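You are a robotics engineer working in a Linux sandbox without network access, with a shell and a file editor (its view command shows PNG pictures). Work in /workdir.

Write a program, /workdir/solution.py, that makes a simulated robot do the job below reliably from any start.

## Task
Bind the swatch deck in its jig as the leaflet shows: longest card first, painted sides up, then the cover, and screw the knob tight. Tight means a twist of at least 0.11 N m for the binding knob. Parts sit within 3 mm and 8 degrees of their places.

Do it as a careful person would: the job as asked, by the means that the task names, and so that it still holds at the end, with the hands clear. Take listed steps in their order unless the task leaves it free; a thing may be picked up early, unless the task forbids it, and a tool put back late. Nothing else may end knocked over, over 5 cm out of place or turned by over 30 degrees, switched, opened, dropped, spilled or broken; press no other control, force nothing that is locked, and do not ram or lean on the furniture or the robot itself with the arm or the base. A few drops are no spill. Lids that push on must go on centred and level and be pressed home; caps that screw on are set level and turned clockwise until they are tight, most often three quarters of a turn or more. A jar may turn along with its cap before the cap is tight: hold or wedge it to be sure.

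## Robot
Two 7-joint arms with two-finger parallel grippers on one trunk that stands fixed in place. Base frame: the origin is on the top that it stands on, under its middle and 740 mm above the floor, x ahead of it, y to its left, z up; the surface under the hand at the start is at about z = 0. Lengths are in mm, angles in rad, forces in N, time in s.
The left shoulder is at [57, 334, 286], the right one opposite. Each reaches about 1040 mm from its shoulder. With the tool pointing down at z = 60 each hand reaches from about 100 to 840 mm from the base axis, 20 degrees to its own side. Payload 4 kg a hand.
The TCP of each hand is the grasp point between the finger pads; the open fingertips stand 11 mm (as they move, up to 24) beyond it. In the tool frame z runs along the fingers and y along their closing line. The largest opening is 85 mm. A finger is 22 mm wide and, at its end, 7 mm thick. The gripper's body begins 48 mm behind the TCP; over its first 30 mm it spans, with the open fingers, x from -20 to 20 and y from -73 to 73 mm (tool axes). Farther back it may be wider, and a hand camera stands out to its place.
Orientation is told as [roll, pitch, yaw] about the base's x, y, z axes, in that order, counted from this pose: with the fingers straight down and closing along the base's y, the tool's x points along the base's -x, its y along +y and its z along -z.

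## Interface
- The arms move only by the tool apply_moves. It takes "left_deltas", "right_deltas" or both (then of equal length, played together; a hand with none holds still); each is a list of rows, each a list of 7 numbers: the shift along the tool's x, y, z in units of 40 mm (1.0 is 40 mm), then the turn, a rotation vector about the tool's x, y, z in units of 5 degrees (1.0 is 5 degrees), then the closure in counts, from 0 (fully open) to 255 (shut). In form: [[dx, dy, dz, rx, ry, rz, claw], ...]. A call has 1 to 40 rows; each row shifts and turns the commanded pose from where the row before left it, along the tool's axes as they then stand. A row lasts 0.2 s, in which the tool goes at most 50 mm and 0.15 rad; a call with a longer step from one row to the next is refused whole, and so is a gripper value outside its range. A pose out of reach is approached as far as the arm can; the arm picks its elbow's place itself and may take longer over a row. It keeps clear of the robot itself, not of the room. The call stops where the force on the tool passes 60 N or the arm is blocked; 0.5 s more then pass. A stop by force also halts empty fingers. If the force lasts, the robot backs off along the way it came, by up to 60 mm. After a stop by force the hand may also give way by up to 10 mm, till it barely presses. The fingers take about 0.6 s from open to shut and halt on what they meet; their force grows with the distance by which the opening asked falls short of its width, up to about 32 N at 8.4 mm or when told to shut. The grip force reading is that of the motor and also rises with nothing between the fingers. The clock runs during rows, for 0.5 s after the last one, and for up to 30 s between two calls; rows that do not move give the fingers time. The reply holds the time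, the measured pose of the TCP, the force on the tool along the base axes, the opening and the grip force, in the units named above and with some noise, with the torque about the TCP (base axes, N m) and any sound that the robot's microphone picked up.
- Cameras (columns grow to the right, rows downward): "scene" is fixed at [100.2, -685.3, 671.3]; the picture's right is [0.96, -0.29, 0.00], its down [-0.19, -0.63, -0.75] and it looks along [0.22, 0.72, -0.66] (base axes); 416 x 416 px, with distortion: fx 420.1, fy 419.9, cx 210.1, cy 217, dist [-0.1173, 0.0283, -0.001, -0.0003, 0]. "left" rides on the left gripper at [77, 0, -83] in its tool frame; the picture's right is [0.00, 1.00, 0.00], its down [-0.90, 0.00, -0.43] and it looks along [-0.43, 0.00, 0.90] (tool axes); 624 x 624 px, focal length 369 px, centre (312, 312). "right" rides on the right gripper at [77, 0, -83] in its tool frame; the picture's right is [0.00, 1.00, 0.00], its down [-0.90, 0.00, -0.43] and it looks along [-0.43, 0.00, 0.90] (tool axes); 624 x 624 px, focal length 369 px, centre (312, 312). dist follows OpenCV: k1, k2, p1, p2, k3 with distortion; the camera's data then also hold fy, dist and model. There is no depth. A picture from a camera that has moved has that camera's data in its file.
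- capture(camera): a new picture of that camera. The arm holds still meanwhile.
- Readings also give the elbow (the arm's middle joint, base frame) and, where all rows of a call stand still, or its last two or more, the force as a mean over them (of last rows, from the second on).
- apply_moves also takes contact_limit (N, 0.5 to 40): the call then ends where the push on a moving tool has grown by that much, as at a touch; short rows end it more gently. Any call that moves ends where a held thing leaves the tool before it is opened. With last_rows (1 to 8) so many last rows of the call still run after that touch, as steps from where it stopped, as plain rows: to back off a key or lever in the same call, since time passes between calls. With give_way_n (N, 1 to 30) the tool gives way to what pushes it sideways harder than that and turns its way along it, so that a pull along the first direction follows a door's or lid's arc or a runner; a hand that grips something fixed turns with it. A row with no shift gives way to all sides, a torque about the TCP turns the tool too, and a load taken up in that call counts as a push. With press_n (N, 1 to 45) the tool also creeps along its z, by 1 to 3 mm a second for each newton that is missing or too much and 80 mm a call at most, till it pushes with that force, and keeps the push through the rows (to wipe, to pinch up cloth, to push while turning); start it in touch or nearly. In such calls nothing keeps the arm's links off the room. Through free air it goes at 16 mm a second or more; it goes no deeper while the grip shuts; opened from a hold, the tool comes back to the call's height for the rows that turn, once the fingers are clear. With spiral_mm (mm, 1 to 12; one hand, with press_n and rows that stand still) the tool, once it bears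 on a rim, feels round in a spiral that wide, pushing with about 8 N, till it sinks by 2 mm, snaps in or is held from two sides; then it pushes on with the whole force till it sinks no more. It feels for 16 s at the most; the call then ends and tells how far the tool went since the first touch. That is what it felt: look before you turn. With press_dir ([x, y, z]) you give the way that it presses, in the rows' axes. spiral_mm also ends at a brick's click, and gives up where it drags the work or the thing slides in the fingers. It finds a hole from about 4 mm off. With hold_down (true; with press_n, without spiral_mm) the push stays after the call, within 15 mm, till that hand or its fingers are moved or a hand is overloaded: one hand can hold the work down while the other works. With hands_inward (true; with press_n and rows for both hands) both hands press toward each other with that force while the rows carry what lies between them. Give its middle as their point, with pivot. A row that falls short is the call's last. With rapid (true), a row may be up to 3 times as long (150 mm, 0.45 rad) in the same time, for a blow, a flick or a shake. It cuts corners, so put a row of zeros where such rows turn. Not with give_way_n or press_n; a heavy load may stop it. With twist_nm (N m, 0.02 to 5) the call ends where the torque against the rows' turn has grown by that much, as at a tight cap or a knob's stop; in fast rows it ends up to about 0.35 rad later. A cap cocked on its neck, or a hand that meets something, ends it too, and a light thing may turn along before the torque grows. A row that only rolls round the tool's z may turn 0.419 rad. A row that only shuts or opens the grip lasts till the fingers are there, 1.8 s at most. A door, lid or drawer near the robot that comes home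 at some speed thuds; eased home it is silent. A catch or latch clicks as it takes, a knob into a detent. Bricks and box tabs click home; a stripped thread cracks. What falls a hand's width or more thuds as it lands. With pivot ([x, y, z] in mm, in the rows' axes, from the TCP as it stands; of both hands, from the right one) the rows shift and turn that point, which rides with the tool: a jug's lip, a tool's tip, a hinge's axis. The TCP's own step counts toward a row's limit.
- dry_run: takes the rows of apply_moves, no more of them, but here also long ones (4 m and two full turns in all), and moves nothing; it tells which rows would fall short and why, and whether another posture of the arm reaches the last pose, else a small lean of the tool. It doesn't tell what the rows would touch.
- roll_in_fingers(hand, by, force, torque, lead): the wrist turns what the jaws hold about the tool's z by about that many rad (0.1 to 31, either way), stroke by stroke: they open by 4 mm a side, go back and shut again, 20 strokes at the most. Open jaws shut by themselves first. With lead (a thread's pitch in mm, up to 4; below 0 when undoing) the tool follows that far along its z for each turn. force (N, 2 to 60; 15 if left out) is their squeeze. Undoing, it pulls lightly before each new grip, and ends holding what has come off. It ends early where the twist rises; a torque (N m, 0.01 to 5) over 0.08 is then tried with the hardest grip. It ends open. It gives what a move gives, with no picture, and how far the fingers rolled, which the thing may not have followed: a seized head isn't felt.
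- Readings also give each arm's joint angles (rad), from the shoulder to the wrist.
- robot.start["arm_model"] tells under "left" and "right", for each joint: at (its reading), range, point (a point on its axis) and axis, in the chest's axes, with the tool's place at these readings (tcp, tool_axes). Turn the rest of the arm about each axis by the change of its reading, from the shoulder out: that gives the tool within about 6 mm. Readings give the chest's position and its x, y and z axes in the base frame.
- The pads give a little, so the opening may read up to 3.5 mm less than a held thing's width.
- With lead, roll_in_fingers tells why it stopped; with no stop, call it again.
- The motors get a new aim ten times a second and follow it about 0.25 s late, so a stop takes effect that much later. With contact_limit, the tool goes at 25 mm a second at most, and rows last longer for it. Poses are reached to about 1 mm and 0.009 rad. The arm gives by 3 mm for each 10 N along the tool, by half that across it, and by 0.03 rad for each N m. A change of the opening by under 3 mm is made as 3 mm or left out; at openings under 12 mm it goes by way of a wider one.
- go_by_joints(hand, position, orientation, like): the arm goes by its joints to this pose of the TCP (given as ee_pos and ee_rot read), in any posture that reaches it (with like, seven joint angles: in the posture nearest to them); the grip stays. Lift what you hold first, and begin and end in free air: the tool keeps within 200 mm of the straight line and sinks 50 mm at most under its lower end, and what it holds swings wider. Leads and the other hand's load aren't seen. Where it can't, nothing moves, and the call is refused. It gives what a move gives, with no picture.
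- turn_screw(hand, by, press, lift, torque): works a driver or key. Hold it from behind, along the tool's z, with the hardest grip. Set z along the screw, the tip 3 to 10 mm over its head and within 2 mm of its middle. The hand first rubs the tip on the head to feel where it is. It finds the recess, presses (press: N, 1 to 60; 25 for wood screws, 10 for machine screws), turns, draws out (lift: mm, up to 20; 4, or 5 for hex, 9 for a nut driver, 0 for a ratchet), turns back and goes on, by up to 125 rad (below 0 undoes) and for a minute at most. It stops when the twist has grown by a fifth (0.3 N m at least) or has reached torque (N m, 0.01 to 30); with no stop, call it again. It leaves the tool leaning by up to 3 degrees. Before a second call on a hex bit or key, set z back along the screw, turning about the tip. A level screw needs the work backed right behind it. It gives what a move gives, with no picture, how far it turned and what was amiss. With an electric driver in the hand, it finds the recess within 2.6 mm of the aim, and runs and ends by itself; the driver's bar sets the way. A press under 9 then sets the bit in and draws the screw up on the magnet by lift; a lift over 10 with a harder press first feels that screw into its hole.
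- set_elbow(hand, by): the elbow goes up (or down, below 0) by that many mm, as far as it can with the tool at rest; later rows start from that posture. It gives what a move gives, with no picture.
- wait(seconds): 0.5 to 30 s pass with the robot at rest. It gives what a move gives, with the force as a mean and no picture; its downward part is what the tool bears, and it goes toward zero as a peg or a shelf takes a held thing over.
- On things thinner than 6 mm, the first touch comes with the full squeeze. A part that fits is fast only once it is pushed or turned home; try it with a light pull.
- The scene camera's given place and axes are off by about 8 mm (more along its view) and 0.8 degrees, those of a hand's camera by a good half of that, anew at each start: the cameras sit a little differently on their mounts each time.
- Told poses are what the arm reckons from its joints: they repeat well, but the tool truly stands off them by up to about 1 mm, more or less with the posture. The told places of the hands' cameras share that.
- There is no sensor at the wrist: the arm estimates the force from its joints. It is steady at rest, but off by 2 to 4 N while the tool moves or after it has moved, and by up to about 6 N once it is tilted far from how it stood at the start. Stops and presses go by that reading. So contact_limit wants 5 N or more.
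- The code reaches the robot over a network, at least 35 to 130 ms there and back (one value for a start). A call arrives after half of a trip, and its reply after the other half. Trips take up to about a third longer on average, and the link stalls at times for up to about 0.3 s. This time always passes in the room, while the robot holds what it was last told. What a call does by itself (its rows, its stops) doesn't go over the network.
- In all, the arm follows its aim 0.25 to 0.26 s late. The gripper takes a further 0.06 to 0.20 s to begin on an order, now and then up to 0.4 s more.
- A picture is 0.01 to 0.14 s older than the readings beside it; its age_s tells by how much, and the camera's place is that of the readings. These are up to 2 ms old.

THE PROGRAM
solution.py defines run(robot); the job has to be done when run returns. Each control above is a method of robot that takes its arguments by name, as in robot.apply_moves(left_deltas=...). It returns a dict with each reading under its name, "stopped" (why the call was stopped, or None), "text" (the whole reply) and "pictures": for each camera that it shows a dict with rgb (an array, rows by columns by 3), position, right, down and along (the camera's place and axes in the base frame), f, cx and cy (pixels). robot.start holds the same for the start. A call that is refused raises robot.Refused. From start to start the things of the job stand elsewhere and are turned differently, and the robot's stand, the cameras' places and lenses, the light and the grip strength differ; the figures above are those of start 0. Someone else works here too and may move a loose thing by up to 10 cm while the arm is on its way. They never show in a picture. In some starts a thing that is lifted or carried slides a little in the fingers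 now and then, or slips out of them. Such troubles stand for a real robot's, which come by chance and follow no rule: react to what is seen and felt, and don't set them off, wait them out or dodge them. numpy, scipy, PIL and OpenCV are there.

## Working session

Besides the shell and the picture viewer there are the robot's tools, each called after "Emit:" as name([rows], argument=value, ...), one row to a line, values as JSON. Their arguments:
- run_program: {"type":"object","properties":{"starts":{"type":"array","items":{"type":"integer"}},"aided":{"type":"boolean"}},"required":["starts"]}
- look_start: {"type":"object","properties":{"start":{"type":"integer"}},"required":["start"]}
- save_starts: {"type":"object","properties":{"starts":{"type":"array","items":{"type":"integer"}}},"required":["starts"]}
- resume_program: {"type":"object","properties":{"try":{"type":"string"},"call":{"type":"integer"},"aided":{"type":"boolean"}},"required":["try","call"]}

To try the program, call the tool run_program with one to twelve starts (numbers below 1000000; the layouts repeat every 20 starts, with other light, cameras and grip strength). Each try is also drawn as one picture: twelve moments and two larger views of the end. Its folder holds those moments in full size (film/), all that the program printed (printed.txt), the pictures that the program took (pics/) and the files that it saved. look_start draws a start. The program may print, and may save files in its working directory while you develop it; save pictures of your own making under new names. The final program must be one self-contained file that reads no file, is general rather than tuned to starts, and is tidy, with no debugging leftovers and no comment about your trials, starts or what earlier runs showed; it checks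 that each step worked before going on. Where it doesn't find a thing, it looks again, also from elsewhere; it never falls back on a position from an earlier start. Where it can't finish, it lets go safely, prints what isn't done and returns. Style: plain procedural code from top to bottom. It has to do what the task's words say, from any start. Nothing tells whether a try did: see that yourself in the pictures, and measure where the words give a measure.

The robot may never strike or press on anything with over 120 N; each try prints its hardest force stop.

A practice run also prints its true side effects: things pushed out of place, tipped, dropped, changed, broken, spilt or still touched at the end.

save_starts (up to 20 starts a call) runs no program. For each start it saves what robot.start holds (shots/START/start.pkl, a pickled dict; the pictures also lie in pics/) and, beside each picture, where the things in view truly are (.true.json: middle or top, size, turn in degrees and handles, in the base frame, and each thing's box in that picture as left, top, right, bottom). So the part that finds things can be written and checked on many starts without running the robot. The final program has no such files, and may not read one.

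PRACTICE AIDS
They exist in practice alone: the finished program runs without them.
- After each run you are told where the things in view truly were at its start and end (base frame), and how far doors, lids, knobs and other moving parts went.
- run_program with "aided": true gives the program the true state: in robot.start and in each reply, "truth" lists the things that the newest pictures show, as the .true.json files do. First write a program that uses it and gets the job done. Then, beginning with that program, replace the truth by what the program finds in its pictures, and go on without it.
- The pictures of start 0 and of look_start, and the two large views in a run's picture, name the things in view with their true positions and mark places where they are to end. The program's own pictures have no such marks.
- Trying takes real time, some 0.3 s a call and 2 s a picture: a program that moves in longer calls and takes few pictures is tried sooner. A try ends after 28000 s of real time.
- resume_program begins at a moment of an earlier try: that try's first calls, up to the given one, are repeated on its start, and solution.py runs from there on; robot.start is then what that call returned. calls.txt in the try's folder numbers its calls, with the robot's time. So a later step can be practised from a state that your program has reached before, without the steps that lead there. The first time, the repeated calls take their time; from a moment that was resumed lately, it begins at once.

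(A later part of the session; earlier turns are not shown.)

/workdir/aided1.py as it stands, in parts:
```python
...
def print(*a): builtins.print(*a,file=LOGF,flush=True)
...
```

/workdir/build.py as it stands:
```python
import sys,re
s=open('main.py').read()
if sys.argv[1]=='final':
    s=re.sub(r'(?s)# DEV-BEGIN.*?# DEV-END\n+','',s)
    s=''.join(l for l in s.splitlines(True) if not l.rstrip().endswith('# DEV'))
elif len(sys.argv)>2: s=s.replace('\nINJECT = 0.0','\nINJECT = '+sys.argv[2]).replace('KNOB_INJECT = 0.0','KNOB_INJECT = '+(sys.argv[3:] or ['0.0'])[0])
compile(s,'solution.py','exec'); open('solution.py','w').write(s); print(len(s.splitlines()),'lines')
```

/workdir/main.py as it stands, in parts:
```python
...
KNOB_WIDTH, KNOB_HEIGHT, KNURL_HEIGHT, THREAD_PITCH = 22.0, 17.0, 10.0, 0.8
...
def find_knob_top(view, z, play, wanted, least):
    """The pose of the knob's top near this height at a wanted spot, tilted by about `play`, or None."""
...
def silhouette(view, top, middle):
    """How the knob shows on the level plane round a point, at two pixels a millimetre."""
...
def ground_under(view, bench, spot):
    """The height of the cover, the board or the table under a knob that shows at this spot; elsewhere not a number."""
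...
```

```bash
cd /workdir && sed -n 900,1350p main.py
```

```text
    above = max(0.5, headroom(part, held) + BOARD_Z + 1 - RISER_Z)
    pose = part["riser"] @ shift(z=above) @ np.linalg.inv(held)
    move(hand, shift(z=50) @ hand["aim"])
    travel(hand, shift(z=120) @ pose)
    lay_down(hand, pose)
    part["place"] = part["riser"]


def bring_to_riser(hand, bench, part, place):
    """Gets a part with no room at its middle onto a riser: by a grip wherever there is room, or else by a sweep."""
    asides = np.arange(3, part["length"] - 2, 3) + HOLE_FROM_HEAD - part["length"] - grasp_on(part, 0, 0)[0, 3]
    grasp = plan_grasp(hand, bench, part, place, sorted(asides, key=abs))
    if grasp is not None:
        note("RELAY")  # DEV
        hand["claw"] = claw_for(50)
        travel(hand, shift(z=60) @ place @ grasp)
        held = grip_part(hand, place, grasp)
        if held is not None:
            put_back(hand, part, held)
        return
    sweep = plan_sweep(hand, bench, part, place)
    if sweep is not None:
        sweep_onto_riser(hand, sweep)
        return
    push = plan_push(hand, bench, part, place)
    if push is None:
        raise NotDone(f"the {part['name']} lies where the fingers cannot get hold of it")
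    push_along_lane(hand, *push)


def pick_part(hand, bench, part, place):
    """Takes a part by its long edges near the middle; gives its pose in the tool's frame, or None."""
    on_riser = part["place"] is not None
    part["place"] = None
    grasp = plan_grasp(hand, bench, part, place, np.array([0, -1, 1, -2, 2, -3, 3]) * 600 / part["length"])
    if grasp is None:
        bring_to_riser(hand, bench, part, place)
        return None
    hand["claw"] = claw_for(50)
    travel(hand, shift(z=60) @ place @ grasp)
    if on_riser:
        place = see_lying(look(hand), part, place)
    return None if place is None else grip_part(hand, place, grasp)


def over_post(bench, part, held, z):
    """The tool's pose that has the held part level on the post's axis, its underside at z."""
    return bench["jig"] @ shift(z=z + part["thick"]) @ np.linalg.inv(held)


def pass_shoulder(hand, bench, part, held):
    """Centres the held part on the post's thread, and takes it down the shank if the fingers have room."""
    for _ in range(5):
        off = bench["jig"][:2, 3] - (tool_pose(hand["reading"]) @ held)[:2, 3]
        note("off", off)  # DEV
        if np.linalg.norm(off) < 0.35:
            break
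        # The arm ignores steps under a millimetre, so each correction goes by way of a small lift.
        corrected = shift(*0.6 * off) @ hand["aim"]
        move(hand, shift(z=2) @ corrected, corrected)
    lowest = bench["top"] + headroom(part, held)
    if lowest < SHOULDER_Z - 4:
        for _ in range(2):
            if lower(hand, shift(z=lowest + part["thick"] - (hand["aim"] @ held)[2, 3]) @ hand["aim"], step=4):
                break


def thread_part(hand, bench, part, held):
    """Lowers the held part over the post and lets it go. If it stays in the hand, gives its pose there."""
    for _ in range(3):
        travel(hand, over_post(bench, part, held, POST_Z + 16))
        seen = see_held(hand, part, held)
        if seen is None:
            return held if holds(hand, WIDTH) else None
        held = seen
        if not -0.15 < np.arcsin(held[0, 2]) < 0.55 or pads_along(held) > -35:
            return held
        if not move(hand, over_post(bench, part, held, POST_Z + 12), over_post(bench, part, held, POST_Z + 4)):
            continue
        lower(hand, over_post(bench, part, held, max(POST_Z - 5, bench["top"] + headroom(part, held))), step=2)
        seen = see_held(hand, part, held)
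        if seen is None:
            return held if holds(hand, WIDTH) else None
        held = seen
        hole = tool_pose(hand["reading"]) @ held
        note("hole - post", (np.linalg.inv(bench["jig"]) @ hole)[:3, 3], "force", hand["reading"]["right_wrist_force"], "lowest %.1f" % (bench["top"] + headroom(part, held)))  # DEV
        if hole[2, 3] - part["thick"] < POST_Z - 1.5 and apart(hole, bench["jig"]) < 2:
            pass_shoulder(hand, bench, part, held)
            set_fingers(hand, 42)
            return None
        note("MISS")  # DEV
    return held


def see_on_post(hand, bench, part):
    """How much better the part shows lying on the stack than hanging on the post's shoulder; None if as neither."""
    play = nudges(grid(np.linspace(-2.4, 2.4, 9), np.linspace(-1.2, 1.2, 5), [0], [0], [0],
                       np.radians(np.arange(-4, 4.1, 0.4))))
    slope = np.arcsin((SHOULDER_Z - bench["top"]) / (part["length"] - HOLE_FROM_HEAD))
    lying = bench["jig"] @ shift(z=bench["top"] + part["thick"]) @ play
    hanging = bench["jig"] @ shift(z=SHOULDER_Z + part["thick"]) @ play @ turn(lean=-slope)
    hand["claw"] = claw_for(50)
    for back, height in ((0, 60), (-20, 90)):
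        travel(hand, bench["jig"] @ shift(back, 0, bench["top"] + height) @ grasp_on(part, 0, 8))
        view = look(hand)
        lies, hangs = (best_pose(view, part, poses)[1] for poses in (lying, hanging))
        note("stacked", "%.1f %.2f %.1f %.2f" % (bench["top"], lies, SHOULDER_Z, hangs), truth(part))  # DEV
        if max(lies, hangs) > 0.68:
            return lies - hangs
    return None


def squeeze_stack(hand, bench, along, z):
    """Closes the fingers on the sides of the stack with their tips at z, which lines up the parts that they reach."""
    squeeze = bench["jig"] @ shift(along, 0, z) @ finger_pose(0)
    hand["claw"] = claw_for(50)
    if travel(hand, shift(z=POST_Z + 5 - z) @ squeeze) and lower(hand, squeeze, step=5):
        set_fingers(hand, WIDTH - 4)
        note("squeeze", along, hand["reading"]["right_gripper_width"], hand["reading"]["right_grasp_force"], hand["reading"]["right_wrist_force"])  # DEV
        set_fingers(hand, 50)
    rise(hand)


def centre_heads(hand, bench):
    squeeze_stack(hand, bench, -3, max(bench["top"] - 10, BACK_Z - 1.5))


def align_sides(hand, bench):
    for along in (DECK_MIDDLE, DECK_TAIL):
        squeeze_stack(hand, bench, along, BACK_Z - 5)


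def lies_on_stack(hand, bench, part):
    """Whether the part is on the post and flat on the stack. One that may hang on the shoulder is centred, to drop."""
    for least in (0.1, 0.02, 0.02):
        margin = see_on_post(hand, bench, part)
        if margin is None or margin > least:
            return margin is not None
        note("PRESS")  # DEV
        centre_heads(hand, bench)
    return False


def is_stacked(bench, part, place):
    """Whether a part at this place is on the post, in line with the stack and down on it."""
    off = np.linalg.inv(bench["jig"] @ shift(z=bench["top"] + part["thick"])) @ place
    return apart(place, bench["jig"]) < 2.5 and abs(off[2, 3]) < 2.5 and abs(yaw_of(off)) < 0.1


def stack_part(hand, bench, part):
    """Puts one part on the post, and tries again until a picture shows it lying there."""
    mark(hand, bench, part["name"])  # DEV
    for _ in range(12):
        place = part["place"] if part["place"] is not None else look_for(hand, bench, part)
        if is_stacked(bench, part, place):
            return
        held = pick_part(hand, bench, part, place)
        if held is None:
            continue
        inject(hand, part, over_post(bench, part, held, POST_Z + 16))  # DEV
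        held = thread_part(hand, bench, part, held)
        if held is not None:
            put_back(hand, part, held)
            measure_post(hand, bench)
            continue
        set_fingers(hand, 42)
        rise(hand)
        if lies_on_stack(hand, bench, part):
            return
    raise NotDone(f"the {part['name']} is not on the post")


# The knob

def ground_under(view, bench, spot):
    """The height of the cover, the board or the table under a knob that shows at this spot; elsewhere not a number."""
    sight = np.array([on_plane(view, project(view, spot), z + KNURL_HEIGHT) for z in (BOARD_Z, bench["top"])])
    x, y, _ = carry(np.linalg.inv(bench["jig"]), sight).T
    if DECK_MIDDLE < x[1] < HOLE_FROM_HEAD and abs(y[1]) < WIDTH / 2:
        return bench["top"]
    if x[0] > LEAFLET_X or abs(y[0]) > 280 or np.any((np.abs(x + 78) < 100) & (np.abs(y) < 27)):
        return np.nan
    return BOARD_Z if x[0] < BOARD_END else 0.0


def standing_place(view, top, ground):
    """The place of the knob's top. Glare makes it look nearer, so the ground's known height counts if it fits."""
    z = ground + KNOB_HEIGHT
    return shift(*on_plane(view, project(view, top[:3, 3]), z)) if abs(top[2, 3] - z) < 6 else place_of(top)


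def measure_fallen_knob(hand, bench, spot):
    """The pose of the knob's top from three close views of a spot of the ground, or None."""
    x, y, _ = (np.linalg.inv(bench["jig"]) @ shift(*spot))[:3, 3]
    views = [look_from(hand, bench["jig"] @ shift(min(x, 40) + along, y + across, 210) @ turn(-np.pi / 2))
             for along, across in ((-55, -15), (0, 15), (55, -15))]
    return fit_fallen_knob(views, spot)


def find_knob(hand, bench):
    """The pose of the knob's top, however it lies, from the first of several viewpoints that shows it."""
    hand["claw"] = 0
    for x, y, yaw in ((0, 0, 0), (40, 40, -90), (10, -80, 0), (10, 80, 0), (-90, -60, 0), (-90, 60, 0), (40, -80, -90),
                      (-50, -220, 0), (-50, 200, 0)):
        view = look_from(hand, bench["jig"] @ shift(x, y, 230) @ turn(np.radians(yaw)))
        for z in (BOARD_Z, bench["top"]):
            top = find_knob_top(view, z + KNOB_HEIGHT, 0.002, lambda at: abs(ground_under(view, bench, at) - z) < 9, 0.7)
            if top is not None:
                return standing_place(view, top, ground_under(view, bench, top[:3, 3]))
        for spot in find_brass(view, BOARD_Z + KNURL_HEIGHT):
            ground = ground_under(view, bench, spot)
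            if np.isfinite(ground):
                spot = on_plane(view, project(view, spot), ground + KNURL_HEIGHT) - [0, 0, KNURL_HEIGHT]
                top = measure_fallen_knob(hand, bench, spot)
                if top is not None:
                    return top
    raise NotDone("the knob was not found")


def see_knob(view, place, play=0.002):
    """The pose of the knob's top, if the picture shows it near this place."""
    return find_knob_top(view, place[2, 3], play, lambda spot: apart(shift(*spot), place) < 10, 0.55)


def holds_knob(hand):
    """Whether the knob is between the fingers, whichever way round."""
    return KNOB_HEIGHT - 3 < hand["reading"]["right_gripper_width"] < KNOB_WIDTH + 6


def grip_knob(hand, grasp):
    """Comes down on the knob, grips it and lifts it; tells whether it is in the hand."""
    set_fingers(hand, 34)
    if move(hand, shift(z=50) @ grasp):
        lower(hand, grasp, step=5)
        if hand["aim"][2, 3] < grasp[2, 3] + 3:
            set_fingers(hand, 0)
            hand["gripped_at"] = hand["aim"]
            note("grip", hand["reading"]["right_gripper_width"])  # DEV
            if not holds_knob(hand):
                set_fingers(hand, 34)
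    rise(hand)
    return holds_knob(hand)


def right_knob(hand, bench, top):
    """Takes a fallen knob to a clear spot. If the grip allows, the hand leans to tip it toward upright there.

    Otherwise the knob is only turned, so that the next grip does allow it."""
    head, ground = top @ shift(z=-KNURL_HEIGHT / 2), knob_rims(top)[..., 2].min()
    tips = shift(*head[:2, 3], max(ground, BOARD_Z) + 1.5) @ turn(yaw_of(top))
    ways = [(skew, 0) for skew in np.radians([0, 180, 90, -90, 30, -30, 60, -60, 120, -120, 150, -150])]
    if ground > BOARD_Z - 1:
        ways.insert(0, (0, -0.3))
    grasps = [tips @ turn(skew) @ shift(aside) @ finger_pose(lean) for skew, lean in ways for aside in (0, -5, 5)]
    grasp = max(grasps, key=lambda grasp: min(clearance(bench, grasp, 32), 1))
    held = np.linalg.inv(grasp) @ top
    along, across, down = held[:3, 2]
    if along > -0.1 and abs(across) < 0.1:
        tool = turn(CLEAR_SPOT_YAW, min(np.arctan2(abs(along), -down), CLEAR_SPOT_LEAN)) @ FINGERS_DOWN
    else:
        tool = turn(CLEAR_SPOT_YAW - yaw_of(top)) @ grasp
    note("right", fmt(grasp @ FINGERS_DOWN), "clearance %.1f" % clearance(bench, grasp, 32), "then", fmt(tool @ FINGERS_DOWN))  # DEV
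    if travel(hand, shift(z=60) @ grasp) and grip_knob(hand, grasp):
        lay_down(hand, bench["jig"] @ resting_at(np.append(CLEAR_SPOT, BOARD_Z + 0.5), tool @ held) @ tool)


def pick_knob(hand, bench, place):
    """Takes the upright knob by its knurl from above; tells whether it is in the hand."""
    grasps = [turn(yaw) @ KNOB_GRASP for yaw in np.radians([0, -15, 15, -30, 30, -45, 45, -60, 60, -75, -90, -105])]
    grasp = max(grasps, key=lambda grasp: min(clearance(bench, place @ grasp, 34), 5))
    hand["claw"] = claw_for(60)
    for yaw in (0, -0.8):
        travel(hand, shift(z=60) @ place @ turn(yaw) @ grasp)
        view = look(hand)
        top = see_knob(view, place)
        note("knob grasp", fmt(place @ grasp @ FINGERS_DOWN), "clearance", clearance(bench, place @ grasp, 34))  # DEV
        if top is not None:
            return grip_knob(hand, standing_place(view, top, place[2, 3] - KNOB_HEIGHT) @ grasp)
    return False


def roll(hand, turns):
    """Rolls the knob in the fingers; gives the turns made and whether the twist rose to tight.

    Undoing goes without a lead, since the pull that comes with one would lift the whole deck."""
    limits = dict(torque=TIGHT_NM, lead=THREAD_PITCH) if turns > 0 else dict(torque=2 * TIGHT_NM)
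    reading = hand["robot"].roll_in_fingers(hand="right", by=2 * np.pi * turns, force=25, **limits)
    hand.update(reading=reading, aim=tool_pose(reading), claw=claw_for(reading["right_gripper_width"]))
    note("roll", reading["fingers rolled"], reading["strokes"], reading["stopped"], fmt(hand["aim"] @ FINGERS_DOWN), reading["right_wrist_force"], reading["right_gripper_width"])  # DEV
    return abs(reading["fingers rolled"]) / (2 * np.pi), "torque asked for" in (reading["stopped"] or "")


def seat_knob(hand, bench):
    """Sets the held knob on the post, if it sits straight and centred in the fingers."""
    seat = bench["jig"] @ shift(z=POST_Z + KNOB_HEIGHT)
    travel(hand, shift(z=14) @ seat @ KNOB_GRASP)
    top = see_knob(look(hand), shift(z=14) @ seat, play=0.1)
    if top is None or not holds(hand, KNOB_WIDTH):
        return False
    held = np.linalg.inv(tool_pose(hand["reading"])) @ top
    note("knob held", fmt(KNOB_GRASP @ held))  # DEV
    if abs(held[0, 3]) > 2.2 or tilt_of(top) > 0.1:
        return False
    seat = seat @ KNOB_GRASP @ shift(-held[0, 3] / 2, 0, KNOB_GRASP[2, 3] - held[2, 3])
    move(hand, shift(z=6) @ seat)
    touched = not move(hand, shift(z=-7) @ seat, step=1.5, contact_limit=6)
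    note("seat", hand["aim"][2, 3] - seat[2, 3], touched)  # DEV
    return touched and holds(hand, KNOB_WIDTH)


def knob_axis(bench):
    """Where the fingers turn the knob, with a slight lean that keeps the deck's tail down behind its stop."""
    return bench["jig"] @ shift(z=bench["top"] + KNOB_HEIGHT + 1) @ turn(lean=-0.03)


def reach_round_knob(hand, bench):
    hand["claw"] = claw_for(34)
    travel(hand, knob_axis(bench) @ KNOB_GRASP)


def place_knob(hand, bench):
    """Gets the knob onto the post, however it lies, and leaves the fingers round it."""
    for _ in range(12):
        top = find_knob(hand, bench)
        if apart(top, bench["jig"]) < 6:
            # It is on the post already, and lifting it would take the deck along.
            reach_round_knob(hand, bench)
            return
        if tilt_of(top) > 0.1 or top[2, 3] > POST_Z:
            right_knob(hand, bench, top)
            continue
        measure_post(hand, bench)
        bench["turns"] = 0
        if pick_knob(hand, bench, place_of(top)):
            inject(hand, None, bench["jig"] @ shift(z=POST_Z + KNOB_HEIGHT + 14) @ KNOB_GRASP)  # DEV
            if seat_knob(hand, bench):
                return
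        if holds_knob(hand):
            lay_down(hand, hand["gripped_at"])
    raise NotDone("the knob could not be set on the post")


def screw_knob(hand, bench):
    """Turns the seated knob until it is tight after the thread's full length, and tells whether it is."""
    axis = knob_axis(bench)
    for _ in range(10):
        made, tight = roll(hand, 2)
        bench["turns"] += made
        if not tight:
            move(hand, axis @ turn(yaw_of(np.linalg.inv(axis) @ hand["aim"])) @ KNOB_GRASP)
        elif bench["turns"] > LEAST_TURNS:
            return roll(hand, 0.5)[1] or roll(hand, 0.5)[1]
        else:
            # It binds early: ease it off, and centre the parts under it.
            note("UNDO")  # DEV
            bench["turns"] -= roll(hand, -1)[0]
            centre_heads(hand, bench)
            reach_round_knob(hand, bench)
    return False


def see_deck(hand, bench):
    """The deck's own frame, like the jig's, if a picture shows the knob down on the cover. Else None."""
    cover = bench["jig"] @ shift(z=bench["top"])
    home = cover @ shift(z=KNOB_HEIGHT)
    near = np.linspace(-2, 2, 7)
    steps = grid(near, near, [0], [0], [0], np.radians(np.arange(-18, 18.1, 0.5)))
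    hand["claw"] = claw_for(50)
    for yaw in (0, -1.0, 1.0):
        travel(hand, shift(z=50) @ home @ turn(yaw) @ KNOB_GRASP)
        view = look(hand)
        top = see_knob(view, home)
        if top is None or abs(top[2, 3] - home[2, 3]) > 3:
            continue
        under_knob = shift(*(standing_place(view, top, bench["top"]) - home)[:2, 3]) @ cover
        sides_and_tail = contrasts(view, COVER, under_knob @ nudges(steps))[:, [0, 1, 3]].mean(axis=1)
        best = sides_and_tail.max()
        note("deck", fmt(np.linalg.inv(cover) @ under_knob @ nudges(steps[sides_and_tail > best - 0.05].mean(axis=0))), "score %.2f" % best, "knob", (top - home)[:3, 3], truth(BACK))  # DEV
        if best > 0.6:
            return shift(z=-bench["top"]) @ under_knob @ nudges(steps[sides_and_tail > best - 0.05].mean(axis=0))
    return None


def reseat_deck(hand, bench, deck):
    """Lifts a deck that has swung over the jig's tail stop, and slides it in again up to the head stop."""
    note("RESEAT")  # DEV
    grasp = shift(DECK_MIDDLE, 0, BACK_Z - 3) @ finger_pose(0)
    hand["claw"] = claw_for(48)
    if travel(hand, shift(z=40) @ deck @ grasp) and lower(hand, deck @ grasp, step=5):
        set_fingers(hand, 0)
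        lifted = move(hand, shift(z=10) @ deck @ grasp, step=3)
        if lifted and move(hand, bench["jig"] @ shift(-2, 0, 10) @ grasp, step=2):
            lower(hand, bench["jig"] @ shift(-2) @ grasp)
            move(hand, hand["aim"] @ shift(-4), step=1.5, contact_limit=15)
        set_fingers(hand, 50)
    rise(hand)


def square_deck(hand, bench):
    """Leaves the bound deck straight in its jig; tells whether a picture shows it so, with the knob home."""
    for _ in range(4):
        deck = see_deck(hand, bench)
        if deck is None:
            return False
        if abs(yaw_of(np.linalg.inv(bench["jig"]) @ deck)) < 0.06:
            align_sides(hand, bench)
            return True
        reseat_deck(hand, bench, deck)
    raise NotDone("the bound deck lies askew in its jig")


def fit_knob(hand, bench):
    """Fetches the knob, screws it tight and squares the deck, and tries again until it is seen home."""
    mark(hand, bench, "knob")  # DEV
    for _ in range(2):
        place_knob(hand, bench)
        if screw_knob(hand, bench) and square_deck(hand, bench):
            return
    raise NotDone("the knob could not be screwed on")


def bind_deck(hand, left_to_do):
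    """Does the steps in their order, and strikes each off the list."""
    parts = [dict(part, riser=None, place=None, face=None) for part in CARDS + [COVER]]
    bench = survey(hand, parts)
    measure_post(hand, bench)
    for part in parts:
        stack_part(hand, bench, part)
        bench.update(top=bench["top"] + part["thick"], top_part=part)
        left_to_do.remove(part["name"])
    note("===== square"); DEV["tag"] = "square"  # DEV
    align_sides(hand, bench)
    fit_knob(hand, bench)
    left_to_do.remove("knob")
    look_from(hand, bench["jig"] @ shift(-40, 0, 220))  # DEV


def run(robot):
    hand = dict(robot=robot, reading=robot.start, aim=tool_pose(robot.start), claw=0, mount=np.eye(4), gripped_at=None)
    left_to_do = [part["name"] for part in CARDS + [COVER]] + ["knob"]
    try:
        make_room(hand)
        bind_deck(hand, left_to_do)
        print("The deck is bound and the knob is tight.")
    except (NotDone, robot.Refused) as trouble:
        print(f"Not done: {trouble}. Not fitted: {', '.join(left_to_do) or 'nothing'}.")
        if hand["claw"] == claw_for(0) and hand["gripped_at"] is not None and not holds(hand, 0):
            lay_down(hand, hand["gripped_at"])
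    move(hand, shift(z=max(0, 200 - hand["aim"][2, 3])) @ hand["aim"])
```

```bash
cd /workdir && python3 build.py final && awk 'length>120{print FILENAME": "FNR": "length": "$0}' solution.py; grep -nE "note\(|mark\(|inject|truth|DEV|pickle|open\(" solution.py; python3 -m pyflakes solution.py 2>&1 | head; python3 - <<'E'
import re,ast
s=open('solution.py').read()
t=ast.parse(s)
names=[]
for n in t.body:
    if isinstance(n,ast.FunctionDef): names.append(n.name)
    if isinstance(n,ast.Assign):
        for x in ast.walk(n.targets[0]):
            if isinstance(x,ast.Name): names.append(x.id)
for n in names:
    c=len(re.findall(r'\b'+n+r'\b',s))
    if c<2: print('unused',n)
E
```

```text
1246 lines
solution.py: 437: 123:         scores = [cv2.matchTemplate(flat, silhouette(view, top, middle), cv2.TM_CCORR) for view, flat in zip(views, flats)]
solution.py: 1017: 121:             top = find_knob_top(view, z + KNOB_HEIGHT, 0.002, lambda at: abs(ground_under(view, bench, at) - z) < 9, 0.7)
python3.13: No module named pyflakes
unused run
```

```bash
cd /workdir && python3 - <<'E'
s=open('main.py').read()
a='''        scores = [cv2.matchTemplate(flat, silhouette(view, top, middle), cv2.TM_CCORR) for view, flat in zip(views, flats)]
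'''
b='''        shapes = [silhouette(view, top, middle) for view in views]
        scores = [cv2.matchTemplate(flat, shape, cv2.TM_CCORR) for flat, shape in zip(flats, shapes)]
'''
assert a in s; s=s.replace(a,b)
a='''            top = find_knob_top(view, z + KNOB_HEIGHT, 0.002, lambda at: abs(ground_under(view, bench, at) - z) < 9, 0.7)
'''
b='''            top = find_knob_top(view, z + KNOB_HEIGHT, play=0.002, least=0.7,
                                wanted=lambda spot: abs(ground_under(view, bench, spot) - z) < 9)
'''
assert a in s; s=s.replace(a,b)
open('main.py','w').write(s)
E
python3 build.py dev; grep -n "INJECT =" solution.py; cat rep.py
```

```text
1350 lines
71:INJECT = 0.0
72:KNOB_INJECT = 0.0
import sys,glob,re
for r in sorted(glob.glob('runs/%s_start*'%sys.argv[1])):
    tag='';out=[]
    for l in open(r+'/log.txt'):
        if l.startswith('====='): tag=l[6:].strip()[:6]
        elif 'left the tool' in l: out.append(tag+':SLIP'+re.search(r'\[.*?\]',l).group(0))
        elif 'blocked' in l: out.append(tag+':BLOCKED')
        elif 'MOVE' in l and l.rstrip().endswith('None'): out.append(tag+':short')
        elif re.match('MISS|PUT|PRESS|NOT|LOST|SHOVE|UNDO|RELAY|RESEAT',l): out.append(tag+':'+l.split()[0])
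        elif l.startswith('held'):
            c=[float(x) for x in re.findall(r'-?\d+\.\d*',l.split('change')[1])[:6]]
            if abs(c[2])>1.5 or abs(c[4])>2 or abs(c[0])>2: out.append(tag+':slide(x%.1f z%.1f p%.0f)'%(c[0],c[2],c[4]))
    print(r[5:],open(r+'/printed.txt').read().strip()[-60:],'|',' '.join(out))
```

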